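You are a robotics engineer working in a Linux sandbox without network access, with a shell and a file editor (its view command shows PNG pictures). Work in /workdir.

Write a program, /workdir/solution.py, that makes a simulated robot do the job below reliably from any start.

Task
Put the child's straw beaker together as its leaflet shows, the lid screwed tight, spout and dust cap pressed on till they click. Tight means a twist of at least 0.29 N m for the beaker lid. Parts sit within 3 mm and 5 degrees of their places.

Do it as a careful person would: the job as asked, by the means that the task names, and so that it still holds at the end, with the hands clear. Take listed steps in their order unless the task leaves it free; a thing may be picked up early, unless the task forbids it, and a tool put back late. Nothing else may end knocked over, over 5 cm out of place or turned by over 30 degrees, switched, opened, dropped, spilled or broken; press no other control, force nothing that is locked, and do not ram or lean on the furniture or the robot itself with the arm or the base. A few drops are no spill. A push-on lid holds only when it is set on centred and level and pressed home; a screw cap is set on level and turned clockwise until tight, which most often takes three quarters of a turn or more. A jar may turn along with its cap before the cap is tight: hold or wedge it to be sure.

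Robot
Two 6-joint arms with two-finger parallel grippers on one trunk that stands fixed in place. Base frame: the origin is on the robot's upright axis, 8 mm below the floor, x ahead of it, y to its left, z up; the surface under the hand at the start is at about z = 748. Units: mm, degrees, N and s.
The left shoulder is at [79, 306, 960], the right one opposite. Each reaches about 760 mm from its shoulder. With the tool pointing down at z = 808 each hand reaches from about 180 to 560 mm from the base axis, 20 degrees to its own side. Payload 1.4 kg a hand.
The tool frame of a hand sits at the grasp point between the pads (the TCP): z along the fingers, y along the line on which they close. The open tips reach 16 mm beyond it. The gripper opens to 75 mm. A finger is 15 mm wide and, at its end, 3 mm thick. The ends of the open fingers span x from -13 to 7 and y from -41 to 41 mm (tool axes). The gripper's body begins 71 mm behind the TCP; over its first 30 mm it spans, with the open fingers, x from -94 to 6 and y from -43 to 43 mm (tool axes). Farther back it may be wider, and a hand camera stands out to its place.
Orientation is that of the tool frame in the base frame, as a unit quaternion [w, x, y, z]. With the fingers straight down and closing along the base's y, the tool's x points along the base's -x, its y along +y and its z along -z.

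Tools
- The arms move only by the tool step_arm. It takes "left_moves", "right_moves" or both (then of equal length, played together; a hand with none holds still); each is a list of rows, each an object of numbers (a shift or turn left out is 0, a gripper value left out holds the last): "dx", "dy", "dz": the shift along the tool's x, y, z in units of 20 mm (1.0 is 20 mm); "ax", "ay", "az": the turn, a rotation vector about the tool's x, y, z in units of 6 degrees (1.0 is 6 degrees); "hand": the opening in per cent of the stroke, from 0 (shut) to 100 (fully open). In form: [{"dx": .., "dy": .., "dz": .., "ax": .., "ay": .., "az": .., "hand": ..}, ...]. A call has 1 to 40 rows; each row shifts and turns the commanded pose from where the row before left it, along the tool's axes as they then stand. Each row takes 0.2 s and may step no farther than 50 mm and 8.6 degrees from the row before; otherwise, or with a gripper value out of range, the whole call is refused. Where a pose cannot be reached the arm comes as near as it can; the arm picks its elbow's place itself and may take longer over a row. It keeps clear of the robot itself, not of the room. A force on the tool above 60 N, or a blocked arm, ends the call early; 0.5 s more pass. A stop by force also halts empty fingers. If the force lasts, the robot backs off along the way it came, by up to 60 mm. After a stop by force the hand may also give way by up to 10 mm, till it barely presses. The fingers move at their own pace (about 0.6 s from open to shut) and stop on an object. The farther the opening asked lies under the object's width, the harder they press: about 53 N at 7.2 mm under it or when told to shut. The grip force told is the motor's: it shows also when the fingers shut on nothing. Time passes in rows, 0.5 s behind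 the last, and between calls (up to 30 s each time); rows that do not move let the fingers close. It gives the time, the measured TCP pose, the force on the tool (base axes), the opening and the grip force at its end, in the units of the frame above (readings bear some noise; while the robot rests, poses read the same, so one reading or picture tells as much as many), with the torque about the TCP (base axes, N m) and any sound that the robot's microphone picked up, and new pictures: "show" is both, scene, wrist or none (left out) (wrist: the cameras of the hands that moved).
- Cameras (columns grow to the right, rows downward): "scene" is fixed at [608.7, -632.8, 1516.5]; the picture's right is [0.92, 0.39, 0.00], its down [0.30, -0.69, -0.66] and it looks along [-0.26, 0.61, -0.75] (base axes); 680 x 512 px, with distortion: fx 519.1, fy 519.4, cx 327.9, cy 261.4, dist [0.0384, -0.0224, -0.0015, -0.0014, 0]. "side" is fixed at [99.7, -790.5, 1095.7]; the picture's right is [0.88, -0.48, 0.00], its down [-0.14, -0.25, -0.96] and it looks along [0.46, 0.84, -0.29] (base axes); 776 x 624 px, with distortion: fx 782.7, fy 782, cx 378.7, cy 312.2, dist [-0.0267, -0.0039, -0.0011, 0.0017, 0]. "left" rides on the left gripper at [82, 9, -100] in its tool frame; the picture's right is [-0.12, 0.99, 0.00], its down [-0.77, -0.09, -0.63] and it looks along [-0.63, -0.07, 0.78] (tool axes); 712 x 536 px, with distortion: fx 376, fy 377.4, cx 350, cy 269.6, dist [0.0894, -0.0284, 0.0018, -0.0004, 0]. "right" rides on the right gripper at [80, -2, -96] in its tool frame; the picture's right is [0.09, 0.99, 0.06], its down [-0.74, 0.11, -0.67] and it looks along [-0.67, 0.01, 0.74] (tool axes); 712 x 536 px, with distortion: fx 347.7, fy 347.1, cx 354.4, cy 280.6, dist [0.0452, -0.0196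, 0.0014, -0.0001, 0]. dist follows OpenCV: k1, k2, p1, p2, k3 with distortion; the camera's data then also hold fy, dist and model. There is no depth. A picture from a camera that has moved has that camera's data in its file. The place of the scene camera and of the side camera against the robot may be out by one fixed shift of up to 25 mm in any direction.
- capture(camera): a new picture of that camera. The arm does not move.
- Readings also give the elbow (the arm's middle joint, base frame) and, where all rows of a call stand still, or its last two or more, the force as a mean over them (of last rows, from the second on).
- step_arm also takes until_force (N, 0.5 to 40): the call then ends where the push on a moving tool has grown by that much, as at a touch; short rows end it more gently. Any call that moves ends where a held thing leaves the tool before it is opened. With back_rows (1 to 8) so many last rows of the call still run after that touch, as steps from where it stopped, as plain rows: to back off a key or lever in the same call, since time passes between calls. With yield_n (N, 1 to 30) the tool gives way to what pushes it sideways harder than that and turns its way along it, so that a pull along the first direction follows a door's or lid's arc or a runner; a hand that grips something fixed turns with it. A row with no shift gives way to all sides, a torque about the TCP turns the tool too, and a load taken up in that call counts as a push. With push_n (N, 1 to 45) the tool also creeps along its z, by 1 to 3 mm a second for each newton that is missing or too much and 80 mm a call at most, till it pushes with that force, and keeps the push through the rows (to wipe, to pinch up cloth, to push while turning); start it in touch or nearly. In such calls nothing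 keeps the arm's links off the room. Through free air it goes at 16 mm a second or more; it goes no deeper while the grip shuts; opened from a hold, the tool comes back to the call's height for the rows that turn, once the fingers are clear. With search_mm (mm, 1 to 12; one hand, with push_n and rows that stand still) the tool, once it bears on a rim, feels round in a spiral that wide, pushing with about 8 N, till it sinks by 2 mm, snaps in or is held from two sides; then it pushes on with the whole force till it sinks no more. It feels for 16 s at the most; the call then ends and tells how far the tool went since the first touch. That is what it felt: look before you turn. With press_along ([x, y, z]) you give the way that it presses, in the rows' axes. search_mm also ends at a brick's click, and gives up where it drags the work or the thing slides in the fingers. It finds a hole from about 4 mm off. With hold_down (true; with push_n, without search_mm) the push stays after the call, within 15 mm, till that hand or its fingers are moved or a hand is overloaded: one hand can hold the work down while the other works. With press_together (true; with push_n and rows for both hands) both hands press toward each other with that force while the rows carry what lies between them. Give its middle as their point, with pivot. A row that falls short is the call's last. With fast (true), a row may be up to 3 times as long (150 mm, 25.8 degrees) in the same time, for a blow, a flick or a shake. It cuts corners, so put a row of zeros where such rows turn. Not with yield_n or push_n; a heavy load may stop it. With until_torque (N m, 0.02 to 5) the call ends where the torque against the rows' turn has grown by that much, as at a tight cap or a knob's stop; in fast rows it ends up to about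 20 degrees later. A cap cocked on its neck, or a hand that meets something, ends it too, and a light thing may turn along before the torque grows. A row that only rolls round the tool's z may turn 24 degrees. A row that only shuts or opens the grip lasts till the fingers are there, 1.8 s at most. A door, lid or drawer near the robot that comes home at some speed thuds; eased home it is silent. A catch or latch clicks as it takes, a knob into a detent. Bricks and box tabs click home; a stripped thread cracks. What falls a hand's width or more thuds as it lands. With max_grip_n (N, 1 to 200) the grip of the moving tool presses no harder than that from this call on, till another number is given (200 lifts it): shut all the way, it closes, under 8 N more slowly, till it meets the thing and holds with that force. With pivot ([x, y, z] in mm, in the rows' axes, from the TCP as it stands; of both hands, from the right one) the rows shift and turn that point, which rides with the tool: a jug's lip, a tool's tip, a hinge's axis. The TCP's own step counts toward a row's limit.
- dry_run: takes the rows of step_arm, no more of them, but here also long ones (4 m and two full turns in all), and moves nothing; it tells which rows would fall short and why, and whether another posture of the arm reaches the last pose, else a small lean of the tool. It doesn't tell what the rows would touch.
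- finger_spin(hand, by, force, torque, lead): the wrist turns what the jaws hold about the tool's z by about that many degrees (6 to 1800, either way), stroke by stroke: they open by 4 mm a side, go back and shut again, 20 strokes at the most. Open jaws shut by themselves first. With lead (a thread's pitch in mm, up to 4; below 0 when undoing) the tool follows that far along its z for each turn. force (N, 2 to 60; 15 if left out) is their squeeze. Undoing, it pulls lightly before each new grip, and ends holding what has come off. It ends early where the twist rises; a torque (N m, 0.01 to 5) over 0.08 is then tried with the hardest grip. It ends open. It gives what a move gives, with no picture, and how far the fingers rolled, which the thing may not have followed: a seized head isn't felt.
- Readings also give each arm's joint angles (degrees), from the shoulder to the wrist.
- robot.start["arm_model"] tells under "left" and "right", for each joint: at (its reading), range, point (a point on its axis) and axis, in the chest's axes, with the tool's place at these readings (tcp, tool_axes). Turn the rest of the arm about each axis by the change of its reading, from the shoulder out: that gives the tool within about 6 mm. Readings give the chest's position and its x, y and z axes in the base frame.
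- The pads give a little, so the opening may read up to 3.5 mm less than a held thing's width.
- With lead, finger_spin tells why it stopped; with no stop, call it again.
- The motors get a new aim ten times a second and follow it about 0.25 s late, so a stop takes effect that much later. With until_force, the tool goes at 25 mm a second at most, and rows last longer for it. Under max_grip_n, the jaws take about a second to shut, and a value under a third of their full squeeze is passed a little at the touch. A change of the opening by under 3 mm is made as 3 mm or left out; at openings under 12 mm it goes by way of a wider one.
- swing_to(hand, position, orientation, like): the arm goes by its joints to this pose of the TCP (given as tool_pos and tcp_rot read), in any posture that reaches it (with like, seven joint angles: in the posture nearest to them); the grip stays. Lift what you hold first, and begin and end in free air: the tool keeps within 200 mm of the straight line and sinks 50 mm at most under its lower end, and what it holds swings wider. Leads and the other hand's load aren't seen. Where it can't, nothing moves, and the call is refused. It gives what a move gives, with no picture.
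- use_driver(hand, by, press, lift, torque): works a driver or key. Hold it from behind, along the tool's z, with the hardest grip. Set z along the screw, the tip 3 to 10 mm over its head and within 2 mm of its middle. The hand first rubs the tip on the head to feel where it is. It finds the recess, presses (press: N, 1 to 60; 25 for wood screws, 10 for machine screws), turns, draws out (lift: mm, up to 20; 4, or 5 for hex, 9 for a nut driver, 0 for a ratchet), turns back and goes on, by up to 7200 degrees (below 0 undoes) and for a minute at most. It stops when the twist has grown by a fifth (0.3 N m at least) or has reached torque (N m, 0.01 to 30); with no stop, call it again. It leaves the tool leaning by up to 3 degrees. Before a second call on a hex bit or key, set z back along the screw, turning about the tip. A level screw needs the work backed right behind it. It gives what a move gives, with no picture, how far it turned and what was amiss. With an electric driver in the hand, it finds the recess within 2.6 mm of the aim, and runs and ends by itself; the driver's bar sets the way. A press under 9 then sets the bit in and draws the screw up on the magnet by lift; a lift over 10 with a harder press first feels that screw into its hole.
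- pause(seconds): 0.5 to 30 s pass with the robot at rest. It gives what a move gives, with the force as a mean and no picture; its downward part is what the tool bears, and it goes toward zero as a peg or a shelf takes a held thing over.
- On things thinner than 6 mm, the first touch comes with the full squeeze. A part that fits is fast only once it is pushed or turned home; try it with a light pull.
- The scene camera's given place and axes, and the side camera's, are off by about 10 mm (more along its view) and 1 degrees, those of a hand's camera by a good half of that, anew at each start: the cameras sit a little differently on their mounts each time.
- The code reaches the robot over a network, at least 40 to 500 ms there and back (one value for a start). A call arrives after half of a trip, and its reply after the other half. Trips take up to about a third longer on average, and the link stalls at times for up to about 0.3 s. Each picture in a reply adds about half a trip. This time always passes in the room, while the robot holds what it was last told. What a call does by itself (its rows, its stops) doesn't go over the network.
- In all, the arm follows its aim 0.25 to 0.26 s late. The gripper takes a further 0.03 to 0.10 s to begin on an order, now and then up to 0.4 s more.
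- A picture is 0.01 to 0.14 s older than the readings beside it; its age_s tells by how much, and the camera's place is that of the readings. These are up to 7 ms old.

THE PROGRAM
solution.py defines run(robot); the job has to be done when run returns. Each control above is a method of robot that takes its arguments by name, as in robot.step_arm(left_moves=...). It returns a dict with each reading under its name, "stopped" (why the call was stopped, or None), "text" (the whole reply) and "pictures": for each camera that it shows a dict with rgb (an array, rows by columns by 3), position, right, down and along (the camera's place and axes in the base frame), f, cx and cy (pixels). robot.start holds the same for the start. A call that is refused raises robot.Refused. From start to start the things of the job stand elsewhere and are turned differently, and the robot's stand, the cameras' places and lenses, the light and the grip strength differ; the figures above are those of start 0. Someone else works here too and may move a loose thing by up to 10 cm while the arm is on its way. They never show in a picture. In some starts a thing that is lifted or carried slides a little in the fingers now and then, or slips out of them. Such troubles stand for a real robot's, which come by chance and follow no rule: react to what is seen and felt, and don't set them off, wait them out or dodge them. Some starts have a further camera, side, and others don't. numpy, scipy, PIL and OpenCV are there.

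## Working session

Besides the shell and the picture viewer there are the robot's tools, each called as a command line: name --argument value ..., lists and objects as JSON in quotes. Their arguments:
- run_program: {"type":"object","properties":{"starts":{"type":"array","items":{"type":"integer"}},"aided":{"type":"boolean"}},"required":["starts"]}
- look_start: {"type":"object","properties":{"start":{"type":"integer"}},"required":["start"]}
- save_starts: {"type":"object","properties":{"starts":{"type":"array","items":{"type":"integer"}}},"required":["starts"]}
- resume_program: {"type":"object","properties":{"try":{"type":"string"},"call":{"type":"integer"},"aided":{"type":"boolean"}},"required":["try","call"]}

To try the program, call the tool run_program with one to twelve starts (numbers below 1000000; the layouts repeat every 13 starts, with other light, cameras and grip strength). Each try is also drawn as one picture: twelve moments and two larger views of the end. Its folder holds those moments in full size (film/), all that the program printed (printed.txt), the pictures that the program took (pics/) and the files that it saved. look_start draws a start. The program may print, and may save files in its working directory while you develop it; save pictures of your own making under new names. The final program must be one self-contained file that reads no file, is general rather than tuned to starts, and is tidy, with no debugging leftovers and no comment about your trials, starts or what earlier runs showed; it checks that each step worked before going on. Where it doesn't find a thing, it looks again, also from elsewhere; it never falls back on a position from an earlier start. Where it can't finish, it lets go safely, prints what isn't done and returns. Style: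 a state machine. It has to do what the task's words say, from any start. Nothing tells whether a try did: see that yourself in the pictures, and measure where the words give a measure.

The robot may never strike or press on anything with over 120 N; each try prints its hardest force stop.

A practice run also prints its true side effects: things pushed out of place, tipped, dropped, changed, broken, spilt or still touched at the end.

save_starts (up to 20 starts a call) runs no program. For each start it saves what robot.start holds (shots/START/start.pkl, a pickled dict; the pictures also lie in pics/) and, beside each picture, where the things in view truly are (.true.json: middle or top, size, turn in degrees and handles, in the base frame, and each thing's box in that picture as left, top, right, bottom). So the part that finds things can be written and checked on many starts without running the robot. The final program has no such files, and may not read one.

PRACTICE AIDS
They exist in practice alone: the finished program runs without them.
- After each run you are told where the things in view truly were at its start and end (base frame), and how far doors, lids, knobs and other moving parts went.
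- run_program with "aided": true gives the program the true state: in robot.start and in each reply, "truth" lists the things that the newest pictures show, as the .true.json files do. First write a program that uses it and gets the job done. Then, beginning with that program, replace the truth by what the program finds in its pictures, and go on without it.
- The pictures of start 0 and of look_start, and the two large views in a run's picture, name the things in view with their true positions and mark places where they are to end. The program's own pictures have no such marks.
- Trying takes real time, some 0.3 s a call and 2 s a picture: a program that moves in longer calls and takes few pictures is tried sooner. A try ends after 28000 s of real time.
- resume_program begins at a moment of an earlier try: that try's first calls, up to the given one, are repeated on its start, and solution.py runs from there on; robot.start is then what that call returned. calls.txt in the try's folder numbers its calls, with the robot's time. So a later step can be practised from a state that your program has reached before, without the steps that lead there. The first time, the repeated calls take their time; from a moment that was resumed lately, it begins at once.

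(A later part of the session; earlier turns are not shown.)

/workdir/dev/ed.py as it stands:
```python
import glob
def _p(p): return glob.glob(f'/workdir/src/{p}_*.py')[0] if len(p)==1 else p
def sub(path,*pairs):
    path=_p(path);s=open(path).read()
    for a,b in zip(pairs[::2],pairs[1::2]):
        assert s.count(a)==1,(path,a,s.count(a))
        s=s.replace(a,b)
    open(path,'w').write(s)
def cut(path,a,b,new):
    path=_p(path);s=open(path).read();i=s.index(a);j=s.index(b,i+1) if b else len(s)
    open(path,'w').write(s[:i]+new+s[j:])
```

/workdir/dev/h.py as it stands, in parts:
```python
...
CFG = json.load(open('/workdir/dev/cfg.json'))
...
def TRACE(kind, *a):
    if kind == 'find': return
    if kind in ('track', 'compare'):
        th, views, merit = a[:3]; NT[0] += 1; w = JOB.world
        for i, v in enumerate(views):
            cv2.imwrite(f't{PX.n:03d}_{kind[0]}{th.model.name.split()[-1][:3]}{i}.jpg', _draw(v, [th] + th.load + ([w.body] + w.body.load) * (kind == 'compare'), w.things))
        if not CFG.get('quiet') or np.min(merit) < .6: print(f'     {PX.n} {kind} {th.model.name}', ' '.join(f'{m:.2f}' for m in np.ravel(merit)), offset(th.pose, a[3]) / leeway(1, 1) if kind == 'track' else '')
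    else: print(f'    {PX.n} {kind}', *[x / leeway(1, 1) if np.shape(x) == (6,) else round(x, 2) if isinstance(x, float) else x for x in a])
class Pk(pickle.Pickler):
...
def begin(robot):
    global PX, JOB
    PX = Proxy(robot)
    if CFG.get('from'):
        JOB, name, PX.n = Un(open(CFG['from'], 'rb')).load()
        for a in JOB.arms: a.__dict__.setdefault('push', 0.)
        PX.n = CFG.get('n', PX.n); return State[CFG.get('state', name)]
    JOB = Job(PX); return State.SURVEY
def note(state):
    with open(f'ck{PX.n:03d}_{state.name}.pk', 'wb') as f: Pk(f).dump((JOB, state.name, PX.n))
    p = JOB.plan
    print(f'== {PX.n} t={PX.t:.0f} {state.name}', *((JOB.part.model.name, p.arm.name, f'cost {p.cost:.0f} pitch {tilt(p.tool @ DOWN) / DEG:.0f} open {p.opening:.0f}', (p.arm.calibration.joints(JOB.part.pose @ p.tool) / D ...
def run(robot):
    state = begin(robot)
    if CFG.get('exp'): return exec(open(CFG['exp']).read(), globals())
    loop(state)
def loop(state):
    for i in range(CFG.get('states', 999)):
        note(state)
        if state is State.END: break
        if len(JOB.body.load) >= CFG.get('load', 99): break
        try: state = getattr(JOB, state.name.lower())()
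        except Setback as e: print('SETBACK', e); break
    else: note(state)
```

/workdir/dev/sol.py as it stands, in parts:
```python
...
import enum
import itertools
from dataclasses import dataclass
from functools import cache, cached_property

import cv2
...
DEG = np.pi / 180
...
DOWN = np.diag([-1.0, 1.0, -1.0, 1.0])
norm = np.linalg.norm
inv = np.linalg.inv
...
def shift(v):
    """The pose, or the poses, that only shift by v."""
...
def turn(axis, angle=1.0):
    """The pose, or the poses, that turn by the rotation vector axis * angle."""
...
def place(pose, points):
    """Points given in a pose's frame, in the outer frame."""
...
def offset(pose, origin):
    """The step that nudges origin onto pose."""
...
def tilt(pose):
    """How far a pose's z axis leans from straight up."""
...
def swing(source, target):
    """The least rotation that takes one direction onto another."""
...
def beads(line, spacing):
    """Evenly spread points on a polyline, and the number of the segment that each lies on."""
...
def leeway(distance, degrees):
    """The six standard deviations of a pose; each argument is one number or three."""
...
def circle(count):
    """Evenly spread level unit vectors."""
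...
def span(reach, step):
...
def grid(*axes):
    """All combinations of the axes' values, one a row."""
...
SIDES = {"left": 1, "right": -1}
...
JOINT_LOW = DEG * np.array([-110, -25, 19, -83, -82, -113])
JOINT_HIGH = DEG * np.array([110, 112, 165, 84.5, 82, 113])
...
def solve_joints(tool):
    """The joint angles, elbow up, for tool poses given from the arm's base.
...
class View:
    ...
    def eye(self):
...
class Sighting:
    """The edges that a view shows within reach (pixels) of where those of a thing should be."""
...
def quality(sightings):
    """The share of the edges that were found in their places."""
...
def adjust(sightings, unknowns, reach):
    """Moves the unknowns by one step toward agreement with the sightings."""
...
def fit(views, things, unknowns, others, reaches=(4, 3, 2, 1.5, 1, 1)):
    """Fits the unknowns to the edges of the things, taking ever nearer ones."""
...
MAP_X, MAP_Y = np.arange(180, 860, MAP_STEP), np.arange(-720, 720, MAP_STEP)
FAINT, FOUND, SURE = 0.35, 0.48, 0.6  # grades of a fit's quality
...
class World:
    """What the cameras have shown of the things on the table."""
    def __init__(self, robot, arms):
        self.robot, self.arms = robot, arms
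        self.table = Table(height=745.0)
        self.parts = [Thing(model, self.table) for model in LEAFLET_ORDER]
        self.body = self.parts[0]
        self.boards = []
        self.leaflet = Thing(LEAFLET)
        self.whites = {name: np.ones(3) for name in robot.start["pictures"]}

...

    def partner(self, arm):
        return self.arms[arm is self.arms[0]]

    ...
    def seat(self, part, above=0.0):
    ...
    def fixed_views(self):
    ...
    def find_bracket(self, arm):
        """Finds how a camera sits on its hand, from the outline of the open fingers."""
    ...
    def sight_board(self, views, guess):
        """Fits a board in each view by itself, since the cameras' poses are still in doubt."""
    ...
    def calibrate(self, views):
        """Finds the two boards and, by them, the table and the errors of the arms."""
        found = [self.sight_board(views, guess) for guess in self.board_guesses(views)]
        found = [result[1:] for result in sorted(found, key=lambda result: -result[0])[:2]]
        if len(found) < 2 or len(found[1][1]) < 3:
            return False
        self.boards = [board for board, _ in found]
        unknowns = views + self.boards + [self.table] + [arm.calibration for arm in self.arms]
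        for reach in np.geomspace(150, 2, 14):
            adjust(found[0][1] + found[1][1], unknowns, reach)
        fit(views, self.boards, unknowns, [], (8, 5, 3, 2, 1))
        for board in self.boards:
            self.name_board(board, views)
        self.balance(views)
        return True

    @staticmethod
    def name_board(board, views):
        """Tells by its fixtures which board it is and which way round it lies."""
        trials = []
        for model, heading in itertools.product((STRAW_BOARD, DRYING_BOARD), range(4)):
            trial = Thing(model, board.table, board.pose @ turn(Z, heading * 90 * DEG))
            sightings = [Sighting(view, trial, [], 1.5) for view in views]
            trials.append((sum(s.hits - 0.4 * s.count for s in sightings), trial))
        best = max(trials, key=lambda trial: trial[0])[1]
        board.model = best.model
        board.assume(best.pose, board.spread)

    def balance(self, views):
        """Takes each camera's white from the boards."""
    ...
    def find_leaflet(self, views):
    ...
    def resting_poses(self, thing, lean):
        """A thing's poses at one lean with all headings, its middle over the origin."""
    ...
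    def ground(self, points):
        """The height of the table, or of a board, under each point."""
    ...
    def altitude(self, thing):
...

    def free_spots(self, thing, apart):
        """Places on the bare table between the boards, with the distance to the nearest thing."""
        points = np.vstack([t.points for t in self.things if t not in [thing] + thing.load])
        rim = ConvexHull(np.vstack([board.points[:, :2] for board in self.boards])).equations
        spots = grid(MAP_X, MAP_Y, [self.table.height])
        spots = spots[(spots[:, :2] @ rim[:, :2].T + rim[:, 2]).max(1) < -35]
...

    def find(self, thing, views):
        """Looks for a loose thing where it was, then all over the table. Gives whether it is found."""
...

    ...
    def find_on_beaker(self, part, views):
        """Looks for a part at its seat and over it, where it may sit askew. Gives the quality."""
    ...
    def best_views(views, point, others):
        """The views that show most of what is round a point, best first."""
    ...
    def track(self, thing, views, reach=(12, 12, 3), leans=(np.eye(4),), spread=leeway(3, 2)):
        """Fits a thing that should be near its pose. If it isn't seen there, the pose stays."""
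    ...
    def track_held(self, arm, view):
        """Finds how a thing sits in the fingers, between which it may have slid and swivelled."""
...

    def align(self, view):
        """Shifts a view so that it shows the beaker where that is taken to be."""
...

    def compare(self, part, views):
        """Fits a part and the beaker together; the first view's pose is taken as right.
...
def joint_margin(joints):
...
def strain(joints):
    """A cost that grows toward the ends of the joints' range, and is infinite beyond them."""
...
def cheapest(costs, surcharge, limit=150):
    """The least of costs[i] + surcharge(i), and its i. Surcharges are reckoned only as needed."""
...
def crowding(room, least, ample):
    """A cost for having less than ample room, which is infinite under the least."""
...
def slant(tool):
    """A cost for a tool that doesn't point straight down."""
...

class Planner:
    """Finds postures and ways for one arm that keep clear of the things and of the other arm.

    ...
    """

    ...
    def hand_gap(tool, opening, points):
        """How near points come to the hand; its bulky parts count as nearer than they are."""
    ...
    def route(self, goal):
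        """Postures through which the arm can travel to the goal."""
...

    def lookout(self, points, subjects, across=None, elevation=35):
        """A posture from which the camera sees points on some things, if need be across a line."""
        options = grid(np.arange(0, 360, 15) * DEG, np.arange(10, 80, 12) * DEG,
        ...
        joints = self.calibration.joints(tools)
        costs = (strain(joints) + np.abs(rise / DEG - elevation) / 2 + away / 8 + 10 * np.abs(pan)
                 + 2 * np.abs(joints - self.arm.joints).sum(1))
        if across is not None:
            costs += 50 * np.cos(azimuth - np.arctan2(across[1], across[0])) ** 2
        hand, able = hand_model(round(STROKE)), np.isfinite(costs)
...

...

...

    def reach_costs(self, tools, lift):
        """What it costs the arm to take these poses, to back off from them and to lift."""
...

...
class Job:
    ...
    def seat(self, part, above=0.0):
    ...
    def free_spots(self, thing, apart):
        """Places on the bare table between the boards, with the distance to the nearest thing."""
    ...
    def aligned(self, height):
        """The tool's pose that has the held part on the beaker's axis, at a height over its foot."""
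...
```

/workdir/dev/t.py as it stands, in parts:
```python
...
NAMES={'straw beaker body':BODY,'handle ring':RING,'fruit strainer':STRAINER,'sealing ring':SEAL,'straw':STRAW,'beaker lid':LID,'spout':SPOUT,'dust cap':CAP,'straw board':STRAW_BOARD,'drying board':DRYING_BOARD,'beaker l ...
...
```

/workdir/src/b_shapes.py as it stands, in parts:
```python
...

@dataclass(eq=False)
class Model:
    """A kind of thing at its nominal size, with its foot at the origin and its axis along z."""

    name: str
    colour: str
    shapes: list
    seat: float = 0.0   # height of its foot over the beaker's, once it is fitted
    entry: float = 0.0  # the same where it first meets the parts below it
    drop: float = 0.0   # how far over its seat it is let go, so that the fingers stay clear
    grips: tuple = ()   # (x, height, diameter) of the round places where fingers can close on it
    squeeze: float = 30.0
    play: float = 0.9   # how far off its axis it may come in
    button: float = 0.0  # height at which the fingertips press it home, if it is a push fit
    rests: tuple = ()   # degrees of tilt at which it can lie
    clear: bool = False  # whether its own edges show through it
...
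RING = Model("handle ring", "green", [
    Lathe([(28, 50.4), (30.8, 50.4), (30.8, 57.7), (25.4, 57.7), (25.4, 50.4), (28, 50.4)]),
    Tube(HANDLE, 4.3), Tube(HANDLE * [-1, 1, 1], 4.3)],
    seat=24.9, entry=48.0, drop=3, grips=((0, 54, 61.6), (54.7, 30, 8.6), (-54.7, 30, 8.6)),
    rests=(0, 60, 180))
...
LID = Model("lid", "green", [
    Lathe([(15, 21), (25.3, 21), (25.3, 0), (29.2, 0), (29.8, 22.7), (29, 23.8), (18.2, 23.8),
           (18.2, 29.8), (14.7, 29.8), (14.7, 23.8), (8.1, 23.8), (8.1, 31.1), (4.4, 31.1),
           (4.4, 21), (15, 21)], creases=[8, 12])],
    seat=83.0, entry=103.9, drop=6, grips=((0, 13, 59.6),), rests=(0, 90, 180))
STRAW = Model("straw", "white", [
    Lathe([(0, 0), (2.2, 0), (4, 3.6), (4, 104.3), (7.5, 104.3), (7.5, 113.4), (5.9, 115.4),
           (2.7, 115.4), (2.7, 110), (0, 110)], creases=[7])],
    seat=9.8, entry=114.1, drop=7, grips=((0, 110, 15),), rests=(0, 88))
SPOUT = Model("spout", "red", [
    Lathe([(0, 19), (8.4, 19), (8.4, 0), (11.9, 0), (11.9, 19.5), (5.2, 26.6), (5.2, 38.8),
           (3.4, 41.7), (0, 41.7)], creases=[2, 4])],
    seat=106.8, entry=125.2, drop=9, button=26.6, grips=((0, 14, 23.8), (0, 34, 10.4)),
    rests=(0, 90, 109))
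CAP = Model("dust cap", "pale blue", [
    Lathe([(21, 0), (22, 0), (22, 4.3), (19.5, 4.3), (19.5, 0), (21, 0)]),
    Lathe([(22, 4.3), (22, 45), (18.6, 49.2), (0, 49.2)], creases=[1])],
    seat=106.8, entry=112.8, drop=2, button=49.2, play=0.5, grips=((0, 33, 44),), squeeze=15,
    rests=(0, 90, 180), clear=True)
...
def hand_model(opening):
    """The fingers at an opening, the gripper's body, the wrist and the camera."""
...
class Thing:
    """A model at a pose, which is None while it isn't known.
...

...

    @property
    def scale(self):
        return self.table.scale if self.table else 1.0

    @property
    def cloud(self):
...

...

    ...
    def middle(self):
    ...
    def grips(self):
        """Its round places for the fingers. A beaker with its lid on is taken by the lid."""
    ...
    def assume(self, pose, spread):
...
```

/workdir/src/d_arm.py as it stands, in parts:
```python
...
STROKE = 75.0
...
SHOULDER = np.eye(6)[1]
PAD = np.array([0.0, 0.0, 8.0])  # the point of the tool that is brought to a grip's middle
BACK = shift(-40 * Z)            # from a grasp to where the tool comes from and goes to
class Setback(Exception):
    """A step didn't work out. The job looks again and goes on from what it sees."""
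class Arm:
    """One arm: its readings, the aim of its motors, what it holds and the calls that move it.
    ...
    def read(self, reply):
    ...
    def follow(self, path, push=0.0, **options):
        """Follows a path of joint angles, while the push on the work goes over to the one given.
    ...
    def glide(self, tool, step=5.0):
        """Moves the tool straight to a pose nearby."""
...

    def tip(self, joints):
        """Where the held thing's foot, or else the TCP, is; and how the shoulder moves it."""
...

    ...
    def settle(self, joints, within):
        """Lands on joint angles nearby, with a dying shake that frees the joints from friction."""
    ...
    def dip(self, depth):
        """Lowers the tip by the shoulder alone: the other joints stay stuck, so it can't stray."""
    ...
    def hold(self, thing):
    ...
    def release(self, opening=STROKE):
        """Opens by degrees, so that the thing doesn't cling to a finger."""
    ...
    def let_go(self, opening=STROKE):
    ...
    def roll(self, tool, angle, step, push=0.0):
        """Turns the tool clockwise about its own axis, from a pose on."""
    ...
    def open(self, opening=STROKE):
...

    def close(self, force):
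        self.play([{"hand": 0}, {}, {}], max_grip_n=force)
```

```bash
cd /workdir && cat > src/g_job.py <<'E'
# ------------------------------------------------------------------------------------------------
# The job
# ------------------------------------------------------------------------------------------------

HOVER = 8.0          # how far over its entry a part is lined up
LIFT = 25.0          # how far a thing is lifted before it is carried
FIRM = 60.0          # N: the hardest grip
PUSHES = (12, 20, 28, 36, 44, 50)  # N: tried in turn on a push fit
TIGHT = 0.55         # N m as read: the 0.29 asked, and ample allowance for the joints' friction
TWIST = 100 * DEG    # a stroke of tightening
SETBACKS = 6         # so many are borne for each part
HEADINGS = turn(Z, np.arange(0, 360, 15) * DEG)
FOOT = shift(16 * Z) @ turn(Y, -140 * DEG) @ DOWN @ shift(-PAD)  # the grasp on the beaker's foot
# The left hand's poses for looking over the table: x, y, z, heading, lean, sway and opening.
LOOKOUTS = ((290, 400, 1000, 0, -10, 0, 75), (270, 230, 1000, 0, -15, 0, 0),
            (330, 150, 1020, -35, 5, 0, 0), (420, 170, 980, -10, 10, 25, 75),
            (450, 300, 1000, 0, 15, 0, 0), (420, 420, 990, -60, 0, -15, 0),
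            (380, 200, 1000, 50, 0, 10, 37), (330, 330, 1050, 0, 10, 0, 0))


class State(enum.Enum):
    SURVEY = enum.auto()    # look over the table and find everything
    CHOOSE = enum.auto()    # take the leaflet's next step and plan for it
    PICK = enum.auto()
    PUT_DOWN = enum.auto()  # put what is held on the table, nearer or another way round
    SET_ON = enum.auto()    # put what is held on the beaker
    CHECK = enum.auto()     # see that the part sits in its place
    SCREW = enum.auto()
    TIGHTEN = enum.auto()
    PRESS = enum.auto()
    RECOVER = enum.auto()   # after a setback: draw back, to look again
    LEAVE = enum.auto()     # let go, clear the hands and tell what isn't done
    END = enum.auto()


FASTENINGS = {LID: (State.SCREW, State.TIGHTEN), SPOUT: (State.PRESS,), CAP: (State.PRESS,)}


class Job:
    """The state machine. Each state is a method that gives the next state.

    pending lists the states that the part last set on still needs to be fast.
    """

    def __init__(self, robot):
        self.arms = [Arm(robot, name) for name in SIDES]
        self.world = World(robot, self.arms)
        self.body = self.world.body
        self.plan = None
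        self.pending = []
        self.setbacks = Counter()

    @property
    def loose(self):
        """The parts that aren't on the beaker yet, in the leaflet's order."""
        return [part for part in self.world.parts[1:] if part not in self.body.load]

    @property
    def holder(self):
        return next((arm for arm in self.arms if arm.held), None)

    def travel(self, arm, joints):
        for stop in Planner(self.world, arm).route(joints):
            arm.travel(stop)

    def go_home(self, arm):
        if np.abs(self.world.home(arm) - arm.joints).max() > 8 * DEG:
            self.travel(arm, self.world.home(arm))
        if not arm.held and arm.opening < STROKE - 3:
            arm.open()

    def sight(self, arm, thing, reach=(12, 12, 3)):
        """Makes sure with a hand's camera of where a thing is, and gives the view."""
        view = self.world.view(arm.name)
        if not self.world.track(thing, [view], reach):
            raise Setback(f"the {thing.model.name} isn't seen where it should be")
        return view

    def sight_held(self, arm):
        view = self.world.view(arm.name)
        if not self.world.track_held(arm, view):
            raise Setback(f"the {arm.held.model.name} isn't seen in the fingers")
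        return view

    def approach(self, arm, thing, grasp):
        """Brings the open hand before a grasp on a thing, with the other hand out of the way."""
        self.go_home(self.world.partner(arm))
        arm.open()
        self.travel(arm, arm.calibration.joints(thing.pose @ grasp @ BACK))
        self.sight(arm, thing)

    # SURVEY ---------------------------------------------------------------------------------------

    def survey(self):
        world, views = self.world, []
        if not world.boards:
            for arm in self.arms:
                world.find_bracket(arm)
                arm.travel(world.home(arm))
        for arm in self.arms:
            views += [world.view(arm.name)] if arm.held else self.look_around(arm)
        views += world.fixed_views()
        if world.boards:
            world.register(views)
        elif not world.calibrate(views):
            raise Setback("the boards aren't seen")
        things = [t for t in [self.body] + self.loose if t not in [arm.held for arm in self.arms]]
        if self.body in world.find_all(things, views):
            raise Setback("the beaker isn't found")
        if self.body in things:
            self.take_stock(world.best_views(views, self.body.middle, []))
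        return State.CHOOSE

    def look_around(self, arm):
        """Views from high over the table; after each setback they are taken from other places."""
        count, views = sum(self.setbacks.values()), []
        aside = circle(5)[count % 5] * 30 * (count > 0)
        for x, y, z, heading, lean, sway, opening in LOOKOUTS:
            tool = (shift(aside + [x, y * arm.side, z]) @ turn(Z, heading * arm.side * DEG)
                    @ turn(Y, -lean * DEG) @ turn(X, -sway * arm.side * DEG) @ DOWN)
            arm.travel(arm.calibration.joints(tool).clip(JOINT_LOW, JOINT_HIGH))
            arm.open(opening)
            views.append(self.world.view(arm.name))
        arm.travel(self.world.home(arm))
        arm.open()
        return views

    def take_stock(self, views):
        """Sees which parts are on the beaker: some may have come off, or the next fallen on."""
        world, load = self.world, self.body.load
        while load and world.quality(load[-1], views) < FAINT:
            world.find(self.unload(), views)
        part = self.plan and self.plan.thing
        if part in self.loose[:1] and (part.pose is None or world.altitude(part) > 12):
            if world.find_on_beaker(part, views) < FAINT:
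                part.pose = None
            elif self.is_seated(part):
                self.accept(part)

    def accept(self, part):
        self.body.load.append(part)
        part.carrier = self.body
        self.pending = list(FASTENINGS.get(part.model, ()))

    def unload(self):
        part, self.pending = self.body.load.pop(), []
        part.carrier = None
        return part

    # CHOOSE ---------------------------------------------------------------------------------------

    def choose(self):
        body = self.body
        if self.holder:
            return self.carry_on(self.holder)
        if tilt(body.pose) > 20 * DEG:
            self.plan = self.plan_move(body, self.work_places())
        elif not self.loose and not self.pending:
            return State.LEAVE
        elif self.is_astray():
            self.plan = self.plan_move(body, self.work_places())
        elif self.pending:
            return self.pending[0]
        elif self.loose[0].pose is None:
            raise Setback(f"the {self.loose[0].model.name} isn't found")
        else:
            self.plan = self.plan_fitting(self.loose[0]) or self.plan_staging(self.loose[0])
        if not self.plan:
            raise Setback("the next part can't be reached")
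        return State.PICK

    def is_astray(self):
        """Whether the beaker stands off the place where it is worked on, and can be taken there."""
        distance = norm((self.work_places()[0] - self.body.pose)[:3, 3])
        return distance > (60 if self.body.load else 25) and State.SCREW not in self.pending

    def carry_on(self, arm):
        """Plans for a thing as it sits in the fingers, and gives the state that puts it."""
        if arm.held is self.body:
            self.plan = self.plan_move(self.body, self.work_places())
        else:
            self.plan = self.plan_fitting(arm.held)
            if self.plan:
                return State.SET_ON
            self.plan = self.plan_staging(arm.held)
        if not self.plan:
            raise Setback(f"the {arm.held.model.name} can't be put down as it is held")
        return State.PUT_DOWN

    def handy_spot(self, thing, radius):
        """A free place that is within both arms' reach, and well within one's."""
        spots, room = self.world.free_spots(thing, radius)
        near, far = np.sort([norm((spots - arm.calibration.root[:3, 3])[:, :2], axis=1)
                             for arm in self.arms], 0)
        costs = 3 * np.maximum(near, 410) + far - 3 * np.minimum(room, 110) + 8 * spots[:, 2]
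        return spots[(costs + 30 * np.maximum(radius + 30 - room, 0)).argmin()]

    def work_places(self):
        return shift(self.handy_spot(self.body, 40)) @ HEADINGS

    def plan_move(self, thing, places, lift=LIFT):
        """The best way for either arm to get a thing to one of the places, or None."""
        world, holder = self.world, self.holder
        plans = [Planner(world, arm, [thing], world.home(world.partner(arm))).move(thing, places, lift)
                 for arm in ([holder] if holder and holder.held is thing else self.arms)]
        return min(filter(None, plans), key=lambda plan: plan.cost, default=None)

    def plan_fitting(self, part):
        places = self.world.seat(part, part.model.drop) @ HEADINGS
        return self.plan_move(part, places, self.body.points[:, 2].max() + 20 - places[0, 2, 3])

    def plan_staging(self, part):
        """The best way to put a part down so that it can be fitted from there, or None."""
        world, plans = self.world, []
        spot = self.handy_spot(part, part.radius + 10) - Z * world.table.height
        for lean in part.model.rests:
            spins = HEADINGS[::12] if part.model is RING and lean % 180 else HEADINGS
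            for pose in shift(spot) @ world.resting_poses(part, lean)[::3 if lean % 180 else 99]:
                first = None if lean == 0 and part.model is STRAW else self.plan_move(part, pose @ spins)
                second = first and self.plan_fitting(Thing(part.model, part.table, pose))
                if second:
                    plans.append((first.cost + 2 * second.cost, len(plans), first))
            if plans:
                return min(plans)[2]
        return None

    # PICK and PUT_DOWN ----------------------------------------------------------------------------

    def pick(self):
        self.take(self.plan, self.plan.thing.model.squeeze)
        return self.carry_on(self.plan.arm)

    def take(self, plan, squeeze):
        arm, thing = plan.arm, plan.thing
        self.approach(arm, thing, plan.grasp)
        arm.open(plan.opening)
        arm.reach(thing.pose @ plan.grasp, (1.8, 1.2))
        TRACE("grasp", offset(inv(thing.pose @ plan.grasp) @ arm.tool, np.eye(4)))
        arm.close(squeeze, plan.width)
        arm.hold(thing)
        arm.grip = shift(-Y * (arm.grip @ plan.grasp)[1, 3]) @ arm.grip
        arm.clicked = False
        for step in Planner(self.world, arm).way_up(LIFT):
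            arm.glide(shift(step) @ arm.tool)
        self.sight_held(arm)

    def put_down(self):
        plan, arm = self.plan, self.plan.arm
        tool = plan.place @ inv(arm.grip)
        self.go_home(self.world.partner(arm))
        self.travel(arm, arm.calibration.joints(shift(plan.lift * Z) @ tool))
        if self.world.track_held(arm, self.world.view(arm.name)):
            tool = arm.aligned(plan.place)
        arm.glide(shift(-2 * Z) @ tool, 3)
        arm.let_go(plan.opening)
        plan.thing.move(shift(-self.world.altitude(plan.thing) * Z) @ plan.thing.pose)
        self.sight(arm, plan.thing)
        return State.CHOOSE

    # SET_ON and CHECK -----------------------------------------------------------------------------

    def set_on(self):
        world, plan, arm, part = self.world, self.plan, self.plan.arm, self.plan.thing
        entry = part.model.entry * part.scale
        tool = shift(plan.lift * Z) @ plan.place @ inv(arm.grip)
        above, watcher = arm.calibration.joints(tool), world.partner(arm)
        sight = (tool @ arm.calibration.mount)[:3, 3] - self.body.middle
        heights = np.linspace(50, max(130, entry + 50), 5)
        mouth = place(self.body.pose, grid(span(25, 25), span(25, 25), heights))
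        self.travel(watcher, Planner(world, watcher, partner_joints=above).lookout(
            mouth, [part, self.body] + self.body.load, sight))
        self.travel(arm, above)
        self.measure()
        for attempt in range(6):
            self.hover(entry)
            if self.enter(entry):
                break
            arm.dip(-HOVER)
            self.measure()
        else:
            raise Setback(f"the {part.model.name} doesn't go on")
        tool = arm.aligned(world.seat(part, part.model.drop))
        if arm.tool[2, 3] > tool[2, 3] + 3:
            arm.glide(tool, 3)
        arm.let_go(plan.opening)
        return State.CHECK

    def measure(self):
        """Looks with both hands' cameras; gives where the held part's foot is from the beaker's."""
        world, arm, part = self.world, self.plan.arm, self.plan.thing
        views = [self.sight_held(arm), world.view(world.partner(arm).name)]
        world.track(self.body, views[:1])
        world.align(views[1])
        if min(world.compare(part, views)) < FOUND:
            raise Setback("the beaker isn't seen where it should be")
        arm.hold(part)
        relative = inv(self.body.pose) @ part.pose
        TRACE("relative", relative[:3, 3] - Z * part.model.entry * part.scale, relative[:2, 2] / DEG)
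        return relative[:3, 3]

    def hover(self, entry):
        """Brings the held part to where a dip takes it through its entry."""
        arm, play = self.plan.arm, self.plan.thing.model.play
        for correction in range(6):
            tool = arm.aligned(self.body.pose @ shift(entry * Z))
            joints = arm.calibration.joints(tool, arm.sense)
            joints = joints + SHOULDER * HOVER / arm.tip(joints)[1][2]
            miss = arm.miss(joints)
            TRACE("miss", miss)
            if correction and (miss < (play, 3.5)).all():
                break
            if norm(miss) > 5:
                arm.glide(arm.calibration.tool(joints))
            arm.settle(joints, (0.7 * play, 2.5))
            self.measure()

    def enter(self, entry):
        """Dips the held part; gives whether it has gone past its entry."""
        foot = (inv(self.body.pose) @ self.plan.thing.pose)[:3, 3]
        for attempt in range(2):
            self.plan.arm.dip(foot[2] - entry + 5)
            foot = self.measure()
            if norm(foot[:2]) > 3:
                break
            if foot[2] < entry - 2:
                return True
        return False

    def check(self):
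        world, arm, part = self.world, self.plan.arm, self.plan.thing
        views = [world.view(arm.name), world.view(world.partner(arm).name)]
        world.track(self.body, views[:1])
        world.align(views[1])
        world.find_on_beaker(part, views)
        if min(world.compare(part, views)) < FAINT or not self.is_seated(part):
            raise Setback(f"the {part.model.name} doesn't sit in its place")
        self.accept(part)
        return State.CHOOSE

    def is_seated(self, part, fastened=False):
        """Whether a part is on the axis, level and as far down as it should be by now."""
        relative, point = inv(self.world.seat(part)) @ part.pose, part.grips[0, 1] * Z
        error = place(relative, point[None])[0] - point
        TRACE("seated", error, relative[:2, 2] / DEG)
        proud = 8 if part.model in FASTENINGS and not fastened else 2.2
        return norm(error[:2]) < 2.5 and error[2] < proud and tilt(relative) < 4.5 * DEG

    def is_home(self, arm, part):
        """Looks at a part that has been screwed or pressed on; gives whether it is right down."""
        view = self.sight(arm, self.body)
        self.body.load.remove(part)
        part.carrier = None
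        self.world.find_on_beaker(part, [view])
        self.world.compare(part, [view])
        home = self.is_seated(part, fastened=True)
        if home:
            part.move(self.world.seat(part))
        self.body.load.append(part)
        part.carrier = self.body
        return home

    # SCREW, TIGHTEN and PRESS ---------------------------------------------------------------------

    def over(self, height, rolls=(0.0,)):
        """The arm that best holds its tool upright over the beaker, rolling; and the first grasp."""
        grasps = turn(Z, np.arange(0, 360, 5) * DEG) @ shift(height * Z) @ DOWN @ shift(-PAD)
        options = []
        for arm in self.arms:
            joints = arm.calibration.joints(self.body.pose @ grasps[:, None] @ [BACK, *turn(Z, rolls)])
            costs = (strain(joints) + np.abs(joints[..., 2] - np.pi / 2)).max(1)
            options.append((costs.min(), arm, grasps[costs.argmin()]))
        cost, arm, grasp = min(options, key=lambda option: option[0])
        if np.isinf(cost):
            raise Setback("the beaker stands too far away")
        return arm, grasp

    def screw(self):
        """Turns the lid down its thread, pressing the beaker on the table so that it stays."""
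        body, lid = self.body, self.body.load[-1]
        _, height, width = body.grips[0]
        arm, grasp = self.over(height + 2, np.linspace(0, np.pi, 7))
        self.approach(arm, body, grasp)
        tool = body.pose @ grasp
        for stroke in range(8):
            tool = shift((body.pose @ grasp - tool)[:3, 3]) @ tool
            arm.reach(tool, (1.5, 2))
            arm.close(FIRM, width)
            arm.press(25)
            arm.roll(tool, np.pi, 6 * DEG, 25)
            arm.press(0)
            arm.release()
            arm.roll(arm.tool, -np.pi, 8 * DEG)
            if self.is_home(arm, lid) and stroke >= 2:
                break
        else:
            self.unload()
            raise Setback("the lid doesn't go down its thread")
        arm.glide(arm.tool @ BACK)
        self.pending.remove(State.SCREW)
        return State.CHOOSE

    def tighten(self):
        """On the table the beaker turns along, so it is lifted and the other hand holds it."""
        world, body = self.world, self.body
        _, height, width = body.grips[0]
        arm, grasp = self.over(height)
        helper = world.partner(arm)
        self.take(Move(0.0, arm, body, grasp, width), FIRM)
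        posture, foothold = self.meeting(arm, helper)
        self.travel(arm, posture)
        self.sight_held(arm)
        self.travel(helper, helper.calibration.joints(body.pose @ foothold @ BACK))
        self.sight(helper, body, (12, 12, 12))
        helper.reach(body.pose @ foothold, (2, 2))
        helper.close(FIRM, width)
        for stroke in range(8):
            if self.twist(arm):
                break
            helper.hold(body)
            arm.release()
            arm.roll(arm.tool, -TWIST, 8 * DEG)
            arm.close(FIRM, width)
            arm.hold(body)
            helper.held = None
        else:
            raise Setback("the lid doesn't get tight")
        self.pending.remove(State.TIGHTEN)
        arm.press(0)
        helper.let_go()
        self.go_home(helper)
        self.sight_held(arm)
        return State.CHOOSE

    def meeting(self, arm, helper):
        """Where an arm can hold the beaker aslant by its lid while the helper takes its foot.

        Gives the arm's posture, and the helper's grasp.
        """
        world = self.world
        options = grid(span(60, 60) + 420, span(100, 50), world.table.height + span(45, 30) + 125,
                       (span(20, 20) - 90 * helper.side) * DEG, np.array([60, 70, 80]) * DEG)
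        beakers = shift(options[:, :3]) @ turn(Z, options[:, 3]) @ turn(Y, options[:, 4])
        beakers = (beakers[:, None] @ HEADINGS)[:, :, None]
        holds = arm.calibration.joints(beakers @ inv(arm.grip) @ turn(Z, [0, TWIST / 2, TWIST]))
        helps = helper.calibration.joints(beakers @ FOOT @ [np.eye(4), BACK])
        costs = [(strain(joints) + 5 * np.abs(joints[..., 3:]).sum(-1)).max(-1)
                 for joints in (holds, helps)]
        first, second = [cost.argmin(1) for cost in costs]
        planners = [Planner(world, a, [self.body], world.home(world.partner(a)))
                    for a in (arm, helper)]

        def surcharge(i):
            rooms = [planners[0].room(joints, STROKE, True) for joints in holds[i, first[i]]]
            rooms += [planners[1].room(joints, STROKE) for joints in helps[i, second[i]]]
            return crowding(min(rooms), 15, 35)

        _, i = cheapest(costs[0].min(1) + costs[1].min(1) + options[:, 2] / 5, surcharge, 400)
        if i is None:
            raise Setback("the hands can't meet")
        return holds[i, first[i], 0], inv(HEADINGS[first[i]]) @ HEADINGS[second[i]] @ FOOT

    @staticmethod
    def twist(arm):
        """Turns the lid by one stroke, a little at a time. Gives whether it has become tight."""
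        tool, twists = arm.tool, [0.0]
        for angle in np.arange(6 * DEG, TWIST, 6 * DEG):
            arm.follow(arm.calibration.joints(tool @ turn(Z, [angle - 3 * DEG, angle])))
            twists.append(-arm.moment @ arm.tool[:3, 2])
            if np.mean(twists[-2:]) > TIGHT:
                break
        TRACE("twists", np.round(twists, 2).tolist())
        return np.mean(twists[-2:]) > TIGHT

    def press(self):
        """Presses the last part down with the fingertips, harder and harder until it clicks."""
        body, part = self.body, self.body.load[-1]
        button = body.local(part.pose[:3, 3])[2] + part.model.button
        clicked = self.plan.thing is part and self.plan.arm.clicked
        arm, grasp = self.over(button * part.scale + 12)
        self.approach(arm, body, grasp)
        arm.reach(body.pose @ grasp, (1, 2))
        arm.close(FIRM)
        arm.clicked = False
        for push in PUSHES:
            arm.press(push)
            TRACE("push", push, arm.force, (inv(part.pose) @ arm.tool)[:3, 3], arm.opening)
            if arm.clicked:
                break
        arm.press(0)
        arm.let_go()
        if not (self.is_home(arm, part) and (clicked or arm.clicked)):
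            self.unload()
            raise Setback(f"the {part.model.name} doesn't click home")
        self.pending.remove(State.PRESS)
        return State.CHOOSE

    # RECOVER and LEAVE ----------------------------------------------------------------------------

    def after_setback(self, state):
        """The state that follows one that has failed."""
        self.setbacks[len(self.body.load)] += 1
        if state is State.LEAVE:
            return State.END
        return State.LEAVE if max(self.setbacks.values()) > SETBACKS else State.RECOVER

    def recover(self):
        for arm in self.arms:
            arm.press(0)
            if arm.opening < 3:
                arm.held = None
        for arm in sorted(self.arms, key=lambda arm: bool(arm.held)):
            self.draw_back(arm)
        for arm in sorted(self.arms, key=lambda arm: bool(arm.held)):
            self.go_home(arm)
        if self.holder:
            self.world.track_held(self.holder, self.world.view(self.holder.name))
        return State.SURVEY

    def draw_back(self, arm):
        """Takes a hand out from among the things, or lifts what it holds clear of the beaker."""
        if not arm.held:
            if Planner.hand_gap(arm.tool, arm.opening, self.world.points) < 20:
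                arm.let_go(0)
        elif arm.held is not self.body and norm((arm.held.middle - self.body.middle)[:2]) < 40:
            rise = self.body.points[:, 2].max() + 20 - arm.held.points[:, 2].min()
            arm.glide(shift(max(rise, 0) * Z) @ arm.tool)

    def leave(self):
        if self.holder:
            self.recover()
        if self.holder:
            self.lay_down(self.holder)
        self.recover()
        return State.END

    def lay_down(self, arm):
        """Puts what is held on a free place, whichever way up it is."""
        thing = arm.held
        spot = self.handy_spot(thing, thing.radius + 10)
        foot = np.r_[thing.middle[:2], thing.points[:, 2].min()]
        self.plan = self.plan_move(thing, shift(spot) @ HEADINGS @ shift(-foot) @ thing.pose)
        if self.plan:
            with suppress(Setback):
                self.put_down()

    def undone(self):
        words = {State.SCREW: "screwed down", State.TIGHTEN: "tight", State.PRESS: "pressed home"}
        return ([f"the {self.body.load[-1].model.name} isn't {words[state]}" for state in self.pending]
                + [f"the {part.model.name} isn't fitted" for part in self.loose])


def run(robot):
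    job, state = Job(robot), State.SURVEY
    while state is not State.END:
        try:
            state = getattr(job, state.name.lower())()
        except (Setback, robot.Refused) as setback:
            print(f"{state.name}: {setback}")
            state = job.after_setback(state)
    print("Not done: " + "; ".join(job.undone()) if job.undone() else "The beaker is put together.")
E
cd dev && python3 - <<'E'
from ed import *
sub('a','import itertools\n','import itertools\nfrom collections import Counter\nfrom contextlib import suppress\n')
sub('d','''    def close(self, force):
        self.play([{"hand": 0}, {}, {}], max_grip_n=force)
''','''    def close(self, force, width=None):
        """Shuts the fingers, on something of this width if one is given."""
        self.play([{"hand": 0}, {}, {}], max_grip_n=force)
        TRACE("width", self.opening, width)
        if width and not max(width - 8, 3) < self.opening < width + 3:
            raise Setback(f"the {self.name} fingers stopped at {self.opening} mm, not {width:.0f}")
''','''    def tip(self''','''    def aligned(self, pose):
        """The tool's pose that gives the held thing the foot and the axis of this pose."""
        held = self.held.pose
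        return shift(pose[:3, 3]) @ swing(held[:3, 2], pose[:3, 2]) @ shift(-held[:3, 3]) @ self.tool

    def tip(self''')
cut('e','    def free_spots(','    def find(self','''    def free_spots(self, thing, radius):
        """Flat places of this radius on or between the boards, and how much room each has."""
        rim = ConvexHull(np.vstack([board.points[:, :2] for board in self.boards])).equations
        spots = grid(MAP_X, MAP_Y, [0])
        spots = spots[(spots[:, :2] @ rim[:, :2].T + rim[:, 2]).max(1) < -35]
        spots[:, 2] = self.ground(spots)
        spots = spots[(self.ground(spots[:, None] + radius * circle(24)) == spots[:, 2:]).all(1)]
        points = np.vstack([t.points for t in self.things if t not in [thing] + thing.load])
        points = points[points[:, 2] > self.table.height + 12]
        return spots, cKDTree(points[:, :2]).query(spots[:, :2])[0]

    def find_all(self, things, views):
        """Finds things, refines the calibration by them and gives those that aren't found."""
        missing = [thing for thing in sorted(things, key=lambda t: t.model.colour == "white")
                   if not self.find(thing, views)]
        found = self.boards + [thing for thing in things if thing not in missing]
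        unknowns = views + found
        if not self.calibrated:
            unknowns += [self.table] + [arm.calibration for arm in self.arms]
        fit(views, found, unknowns, self.things, (2, 1, 1))
        for board in self.boards:
            board.assume(board.pose, leeway(3, (0.01, 0.01, 1)))
        self.calibrated = True
        return missing

''')
sub('e','''        self.boards = []
''','''        self.boards, self.calibrated = [], False
''','''        self.balance(views)
        return True
''','''        self.balance(views)
        self.find_leaflet(views)
        return True

    def register(self, views):
        """Finds the cameras' poses of new views by the boards."""
        fixed = [view for view in views if not view.calibration]
        sightings = []
        for board in self.boards:
            for sighting in self.sight_board(fixed, board.pose)[2]:
                sighting.thing = board
                sightings.append(sighting)
        for reach in np.geomspace(50, 2, 8) if sightings else ():
            adjust(sightings, fixed, reach)
        fit(views, self.boards, views + self.boards, self.things, (8, 5, 3, 2, 1))
''','''    def partner(self''','''    @property
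    def points(self):
        return np.vstack([np.zeros((0, 3))] + [thing.points for thing in self.things])

    def partner(self''','''    def align(self''','''    def quality(self, thing, views):
        return quality([Sighting(view, thing, self.things, 1.5) for view in views])

    def align(self''')
cut('f','@dataclass','class Planner','''@dataclass
class Move:
    """A way to move a thing: the tool's pose in its frame, the fingers' openings, where it goes."""

    cost: float
    arm: Arm
    thing: Thing
    grasp: np.ndarray
    width: float
    opening: float = STROKE
    place: np.ndarray = None
    lift: float = 0.0


''')
cut('f','    def reach_costs(',None,'''    def way_up(self, lift):
        """The shifts that lift the held thing: straight up, or first aside from what is over it."""
        points = self.arm.held.points[::3]
        tree = cKDTree(self.things[self.things[:, 2] > points[:, 2].min() + 8])

        def merit(aside):
            way = beads([0 * Z, aside, aside + 60 * Z], 4.0)[0]
            gaps = tree.query(points + way[:, None], distance_upper_bound=5)[0].min(1)
            return -np.square(5 - gaps.clip(0, 5)).sum() - norm(aside) / 2

        aside = max([0 * Z, *(20 * circle(12) + 4 * Z)], key=merit)
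        return [step for step in (aside, lift * Z) if step.any()]

    def reach_costs(self, tools, lift):
        """What it costs the arm to take these poses, to back off from them and to lift."""
        corners = np.vstack([block.corners for block in hand_model(20).shapes])
        lowest = (tools[..., 2, :3] @ corners.T).min(-1) + tools[..., 2, 3]
        margin = joint_margin(solve_joints(inv(self.calibration.base) @ tools))
        able = (lowest > self.world.table.height) & (margin > -8 * DEG)
        costs, tools = np.full(able.shape, np.inf), tools[able]
        if able.any():
            joints = self.calibration.joints(np.stack([tools, tools @ BACK, shift(lift * Z) @ tools]))
            costs[able] = slant(tools) + strain(joints).max(0) + np.abs(joints[0, :, 4:]).sum(1)
        return costs

    def placement(self, grasp, opening, places, lift):
        """Of some places for a thing that is held by this grasp, the best one's cost and number."""
        tools = places @ grasp

        def surcharge(i):
            return crowding(self.room(self.calibration.joints(tools[i]), opening), 1.5, 10)

        return cheapest(self.reach_costs(tools, lift), surcharge, 20)

    def move(self, thing, places, lift):
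        """The best way to put a thing at one of the places, picking it up first if need be."""
        arm = self.arm
        if arm.held is thing:
            opening = min(arm.opening + 14, STROKE)
            cost, i = self.placement(inv(arm.grip), opening, places, lift)
            if i is None:
                return None
            return Move(cost, arm, thing, inv(arm.grip), arm.opening, opening, places[i], lift)
        local, widths, costs = grasps(thing)
        tools, points, moves = thing.pose @ local, thing.points, {}
        costs = costs + self.reach_costs(tools, 25) + 40 * np.abs(tools[:, 2, 1])
        able, ends = np.isfinite(costs), np.zeros(len(costs))
        ends[able] = self.reach_costs(places @ local[able, None], lift).min(1)

        def crowding_at(i, opening):
            way = tools[i] @ shift(np.outer((0, 15, 40), -Z))
            return crowding(min(min(self.room(joints, opening), self.hand_gap(tool, opening, points))
                                for tool, joints in zip(way, self.calibration.joints(way))), 1.5, 10)

        def surcharge(i):
            openings = np.unique(np.minimum(widths[i] + [10, 18, 26], STROKE))[::-1]
            cost, j = cheapest(np.arange(len(openings)), lambda j: crowding_at(i, openings[j]))
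            end, k = (np.inf, None) if j is None else self.placement(
                local[i], min(widths[i] + 14, STROKE), places, lift)
            if k is not None:
                moves[i] = arm, thing, local[i], widths[i], openings[j], places[k], lift
            return cost + end - ends[i]

        cost, i = cheapest(costs + ends, surcharge)
        return None if i is None else Move(cost, *moves[i])


''')
sub('f','across=None, elevation=35):','across):','if need be across a line','across a line of sight','rise / DEG - elevation','rise / DEG - 20','''        if across is not None:
            costs +=''','''        costs +=''')
s=open('h.py').read()
a=s.index('def note(');
s=s[:a]+'''def note(state):
    with open(f'ck{PX.n:03d}_{state.name}.pk', 'wb') as f: Pk(f).dump((JOB, state.name, PX.n))
    p = JOB.plan
    print(f'== {PX.n} t={PX.t:.0f} cpu={_t.process_time():.0f} {state.name}', *((p.thing.model.name, p.arm.name, f'cost {p.cost:.0f} pitch {tilt(p.grasp @ DOWN) / DEG:.0f} open {p.opening:.0f}', (p.arm.calibration.joints(p.thing.pose @ p.grasp) / DEG).round()) if state is State.PICK else ()))
def run(robot):
    state = begin(robot)
    if CFG.get('exp'): return exec(open(CFG['exp']).read(), globals())
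    loop(state)
def loop(state):
    for i in range(CFG.get('states', 999)):
        note(state)
        if state is State.END: break
        if len(JOB.body.load) >= CFG.get('load', 99): break
        try: state = getattr(JOB, state.name.lower())()
        except (Setback, PX.Refused) as e:
            say(f'SETBACK {PX.n} {state.name} ({len(JOB.body.load)}): {e}'[:200]); state = JOB.after_setback(state)
            if sum(JOB.setbacks.values()) > CFG.get('setbacks', 99): break
    else: note(state)
    say('END', PX.n, f'cpu={_t.process_time():.0f}', JOB.undone()[:1])
import builtins
def print(*a, **k):
    with open('trace.txt', 'a') as f: builtins.print(*a, file=f)
def say(*a): print(*a); builtins.print(*a)
'''
s=s.replace("    if kind == 'find': return\n","    if kind == 'found': return print('    found', a[0].model.name, round(a[1], 2), None if a[2] is None else (a[2][:3, 3], round(tilt(a[2]) / DEG)))\n")
s=s.replace("        for a in JOB.arms: a.__dict__.setdefault('push', 0.)\n","")
open('h.py','w').write(s)
E
cat > pl.py <<'E'
from lg import *
def job(s):
    w,V=pickle.load(open(f'/workdir/dev/w{s}.pk','rb'))
    for t in w.things: t.model=[m for m in NAMES.values() if m.name==t.model.name][0]
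    j=Job.__new__(Job);j.world=w;j.arms=w.arms;j.body=w.body;j.plan=None;j.pending=[];j.setbacks=Counter()
    for a in w.arms: a.joints=w.home(a);a.opening=75;a.held=None
    return j
if __name__=='__main__':
  for s in sys.argv[1:]:
    j=job(s);w=j.world;out=[];t0=time.time()
    while j.loose:
        try: st=j.choose()
        except Setback as e: out.append(f'FAIL {j.loose[0].model.name}');p=j.loose[0];p.move(w.seat(p));j.accept(p);j.pending=[];continue
        p=j.plan;on=p.lift!=LIFT;out.append(f"{p.thing.model.name.split()[0][:5]}{'' if on else p.place[:2,3].round()} {p.arm.name[0]} c{p.cost:.0f} p{tilt(p.grasp@DOWN)/DEG*np.sign(p.grasp[2,0]):.0f}")
        a=p.arm;a.held=p.thing
        if len(Planner(w,a).way_up(25))>1: out[-1]+=' aside'
        a.held=None
        p.thing.move(p.place)
        if on: p.thing.move(shift(-p.thing.model.drop*Z)@p.place);j.accept(p.thing);j.pending=[]
    print(s,round(time.time()-t0),'|'.join(out),flush=True)
E
(python3 pl.py 0 2 3 4 5 6 > /tmp/a.txt 2>&1 & sleep 2; python3 pl.py 7 8 9 11 12 14 > /tmp/b.txt 2>&1; wait); cat /tmp/a.txt /tmp/b.txt
```

```text
0 51 beake[396. -64.] r c2 p0|handl l c32 p-40|fruit l c15 p-20|seali l c15 p-20|lid r c15 p0|straw r c20 p-10 aside|spout r c79 p-60|FAIL dust cap
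2 63 beake[404. -80.] r c3 p0|handl l c16 p-20|fruit l c15 p-20|seali l c13 p10|lid r c3 p0|straw r c18 p10|spout[ 368. -208.] r c39 p-100|spout r c74 p-70|dust r c1 p0
3 27 beake[388. -56.] r c4 p-10|handl l c12 p-20|fruit l c56 p-70|seali l c9 p-10|lid r c11 p0|straw r c24 p10|spout r c137 p-60 aside|dust r c5 p10
4 33 beake[ 428. -120.] r c3 p0|FAIL handle ring|fruit l c23 p-30|seali l c26 p-30|lid r c18 p0|straw r c19 p10 aside|spout r c89 p-80|dust r c2 p0
5 33 beake[428.  16.] l c12 p-20|handl l c74 p40|fruit l c14 p-20|seali l c9 p-10|lid r c14 p0|beake[ 436. -104.] r c12 p0|straw r c38 p-30|spout r c74 p50|dust r c2 p-10
6 49 beake[356. -16.] r c3 p0|handl l c11 p0|fruit l c10 p0 aside|seali l c9 p0|lid r c12 p0|straw r c22 p10|spout r c86 p-80|dust r c2 p0
7 34 beake[364.  40.] l c3 p0|handl l c62 p-50 aside|fruit l c9 p0|seali l c6 p0|lid r c40 p-30|straw r c30 p-20 aside|spout r c81 p-80|dust r c3 p-10
8 34 beake[372.  32.] l c8 p-20|handl l c5 p-10|fruit r c11 p0|seali l c8 p0|lid r c34 p20|straw r c32 p-20|spout r c76 p-60|dust l c3 p-10
9 40 beake[308. 112.] l c2 p0|handl l c23 p-10 aside|fruit r c13 p10|seali l c11 p10|lid l c38 p-30|straw r c30 p-20 aside|spout r c79 p-70|dust l c0 p0 aside
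11 39 beake[388. -56.] r c2 p0|handl l c8 p-10|fruit l c9 p-10|seali l c10 p-10|lid r c14 p0|straw r c20 p-10|spout r c74 p50|dust r c2 p0
12 31 beake[396. -72.] r c3 p0|handl l c29 p-40|fruit l c15 p-20|seali l c8 p-10|lid r c15 p0|straw r c20 p-10 aside|spout r c85 p-60|dust r c2 p0
14 31 beake[356.  16.] l c12 p-20|handl l c61 p-40 aside|fruit l c9 p0|seali l c8 p0|lid r c10 p0|straw r c28 p-20|spout r c84 p-80|dust r c2 p-10
```

```bash
cd /workdir/dev && cat > x.py <<'E'
from pl import *
for s,k in ((0,5),(4,5),(7,5),(9,5),(9,1),(9,7),(6,2),(3,6),(7,1),(14,1)):
    j=job(s);w=j.world;p=w.parts[k];P=p.points
    o=[]
    for t in w.things:
        if t is p: continue
        Q=t.points;Q=Q[Q[:,2]>P[:,2].min()+8]
        if len(Q):
            d=[cKDTree(Q).query(P+h*Z)[0].min() for h in (0,10,25,40,60)]
            if min(d)<8:o.append((t.model.name,np.round(d,1),t.local(p.pose[:3,3]).round()))
    print(s,p.model.name,round(tilt(p.pose)/DEG),round(w.altitude(p),1),o)
j=job(0);w=j.world;print([(t.model.name,None if t.pose is None else t.pose[:3,3].round()) for t in w.parts])
j=job(4);w=j.world;p=w.parts[1];a=j.arms[0];print(p.pose,w.leaflet.pose[:3,3])
P=Planner(w,a,[p],w.home(j.arms[1]));loc,wd,c=grasps(p);T=p.pose@loc;r=P.reach_costs(T,25)
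for i in np.argsort(r+c+40*abs(T[:,2,1]))[:400:20]:
    q=a.calibration.joints(T[i]);print(round(r[i]+c[i]),wd[i].round(),(q/DEG).round(),round(P.room(q,min(75,wd[i]+12)),1),round(P.hand_gap(T[i],min(75,wd[i]+12),p.points),1))
E
python3 x.py
```

```text
0 straw 0 0.5 [('straw board', array([ 1.9,  1.8,  1.9,  3.6, 21.4]), array([51., 74.,  8.]))]
4 straw 0 0.3 [('straw board', array([ 1.7,  1.6,  1.6,  4.2, 22.8]), array([58., 44.,  8.]))]
7 straw 0 0.6 [('straw board', array([ 2.4,  2.3,  2.3,  4.1, 21.4]), array([55., 76.,  9.]))]
9 straw 0 0.5 [('straw board', array([ 2.5,  2.4,  2.5,  3. , 18.5]), array([76., 54.,  8.]))]
9 handle ring 5 1.4 [('drying board', array([2.4, 1.8, 1.8, 1.7, 7. ]), array([-33., 121.,   4.]))]
9 dust cap 0 1.9 [('drying board', array([ 1.8,  1.2, 16.1, 31.1, 51.1]), array([-103.,  -43.,   10.]))]
6 fruit strainer 1 0.6 [('drying board', array([ 2.2,  4. , 16.2, 30.9, 50.8]), array([-94., -93.,   9.]))]
3 spout 88 -0.4 [('straw board', array([ 0.8,  7.4, 19.6, 33.9, 53.4]), array([-36., 149.,  11.]))]
7 handle ring 59 0.3 [('drying board', array([0.7, 2.6, 1.1, 0.5, 7.3]), array([-1., 87.,  9.]))]
14 handle ring 59 0.1 [('drying board', array([1. , 1.7, 1.8, 0.4, 3.8]), array([ 8., 89.,  9.]))]
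[('beaker body', array([ 475., -131.,  751.])), ('handle ring', array([659., 186., 753.])), ('fruit strainer', array([488., 271., 758.])), ('sealing ring', array([473.,  98., 766.])), ('lid', array([ 544., -372.,  759.])), ('straw', array([ 496., -409.,  759.])), ('spout', array([ 351., -338.,  770.])), ('dust cap', array([ 275., -330.,  751.]))]
[[  0.13  -0.99   0.   714.1 ]
 [  0.99   0.13  -0.   143.2 ]
 [  0.     0.     1.   749.68]
 [  0.     0.     0.     1.  ]] [ 819.32 -161.35  741.4 ]
21 58.0 [-13.  72.  44.  14.  -3.   2.] -0.6 -2.3
45 58.0 [-10.  66.  63.  -8. -15.   8.] -12.0 -1.6
61 8.0 [-11.  73.  47.  11.  11. -10.] -7.1 -2.3Traceback (most recent call last):
  File "/workdir/dev/x.py", line 16, in <module>
    q=a.calibration.joints(T[i]);print(round(r[i]+c[i]),wd[i].round(),(q/DEG).round(),round(P.room(q,min(75,wd[i]+12)),1),round(P.hand_gap(T[i],min(75,wd[i]+12),p.points),1))
                                       ~~~~~^^^^^^^^^^^
OverflowError: cannot convert float infinity to integer
```

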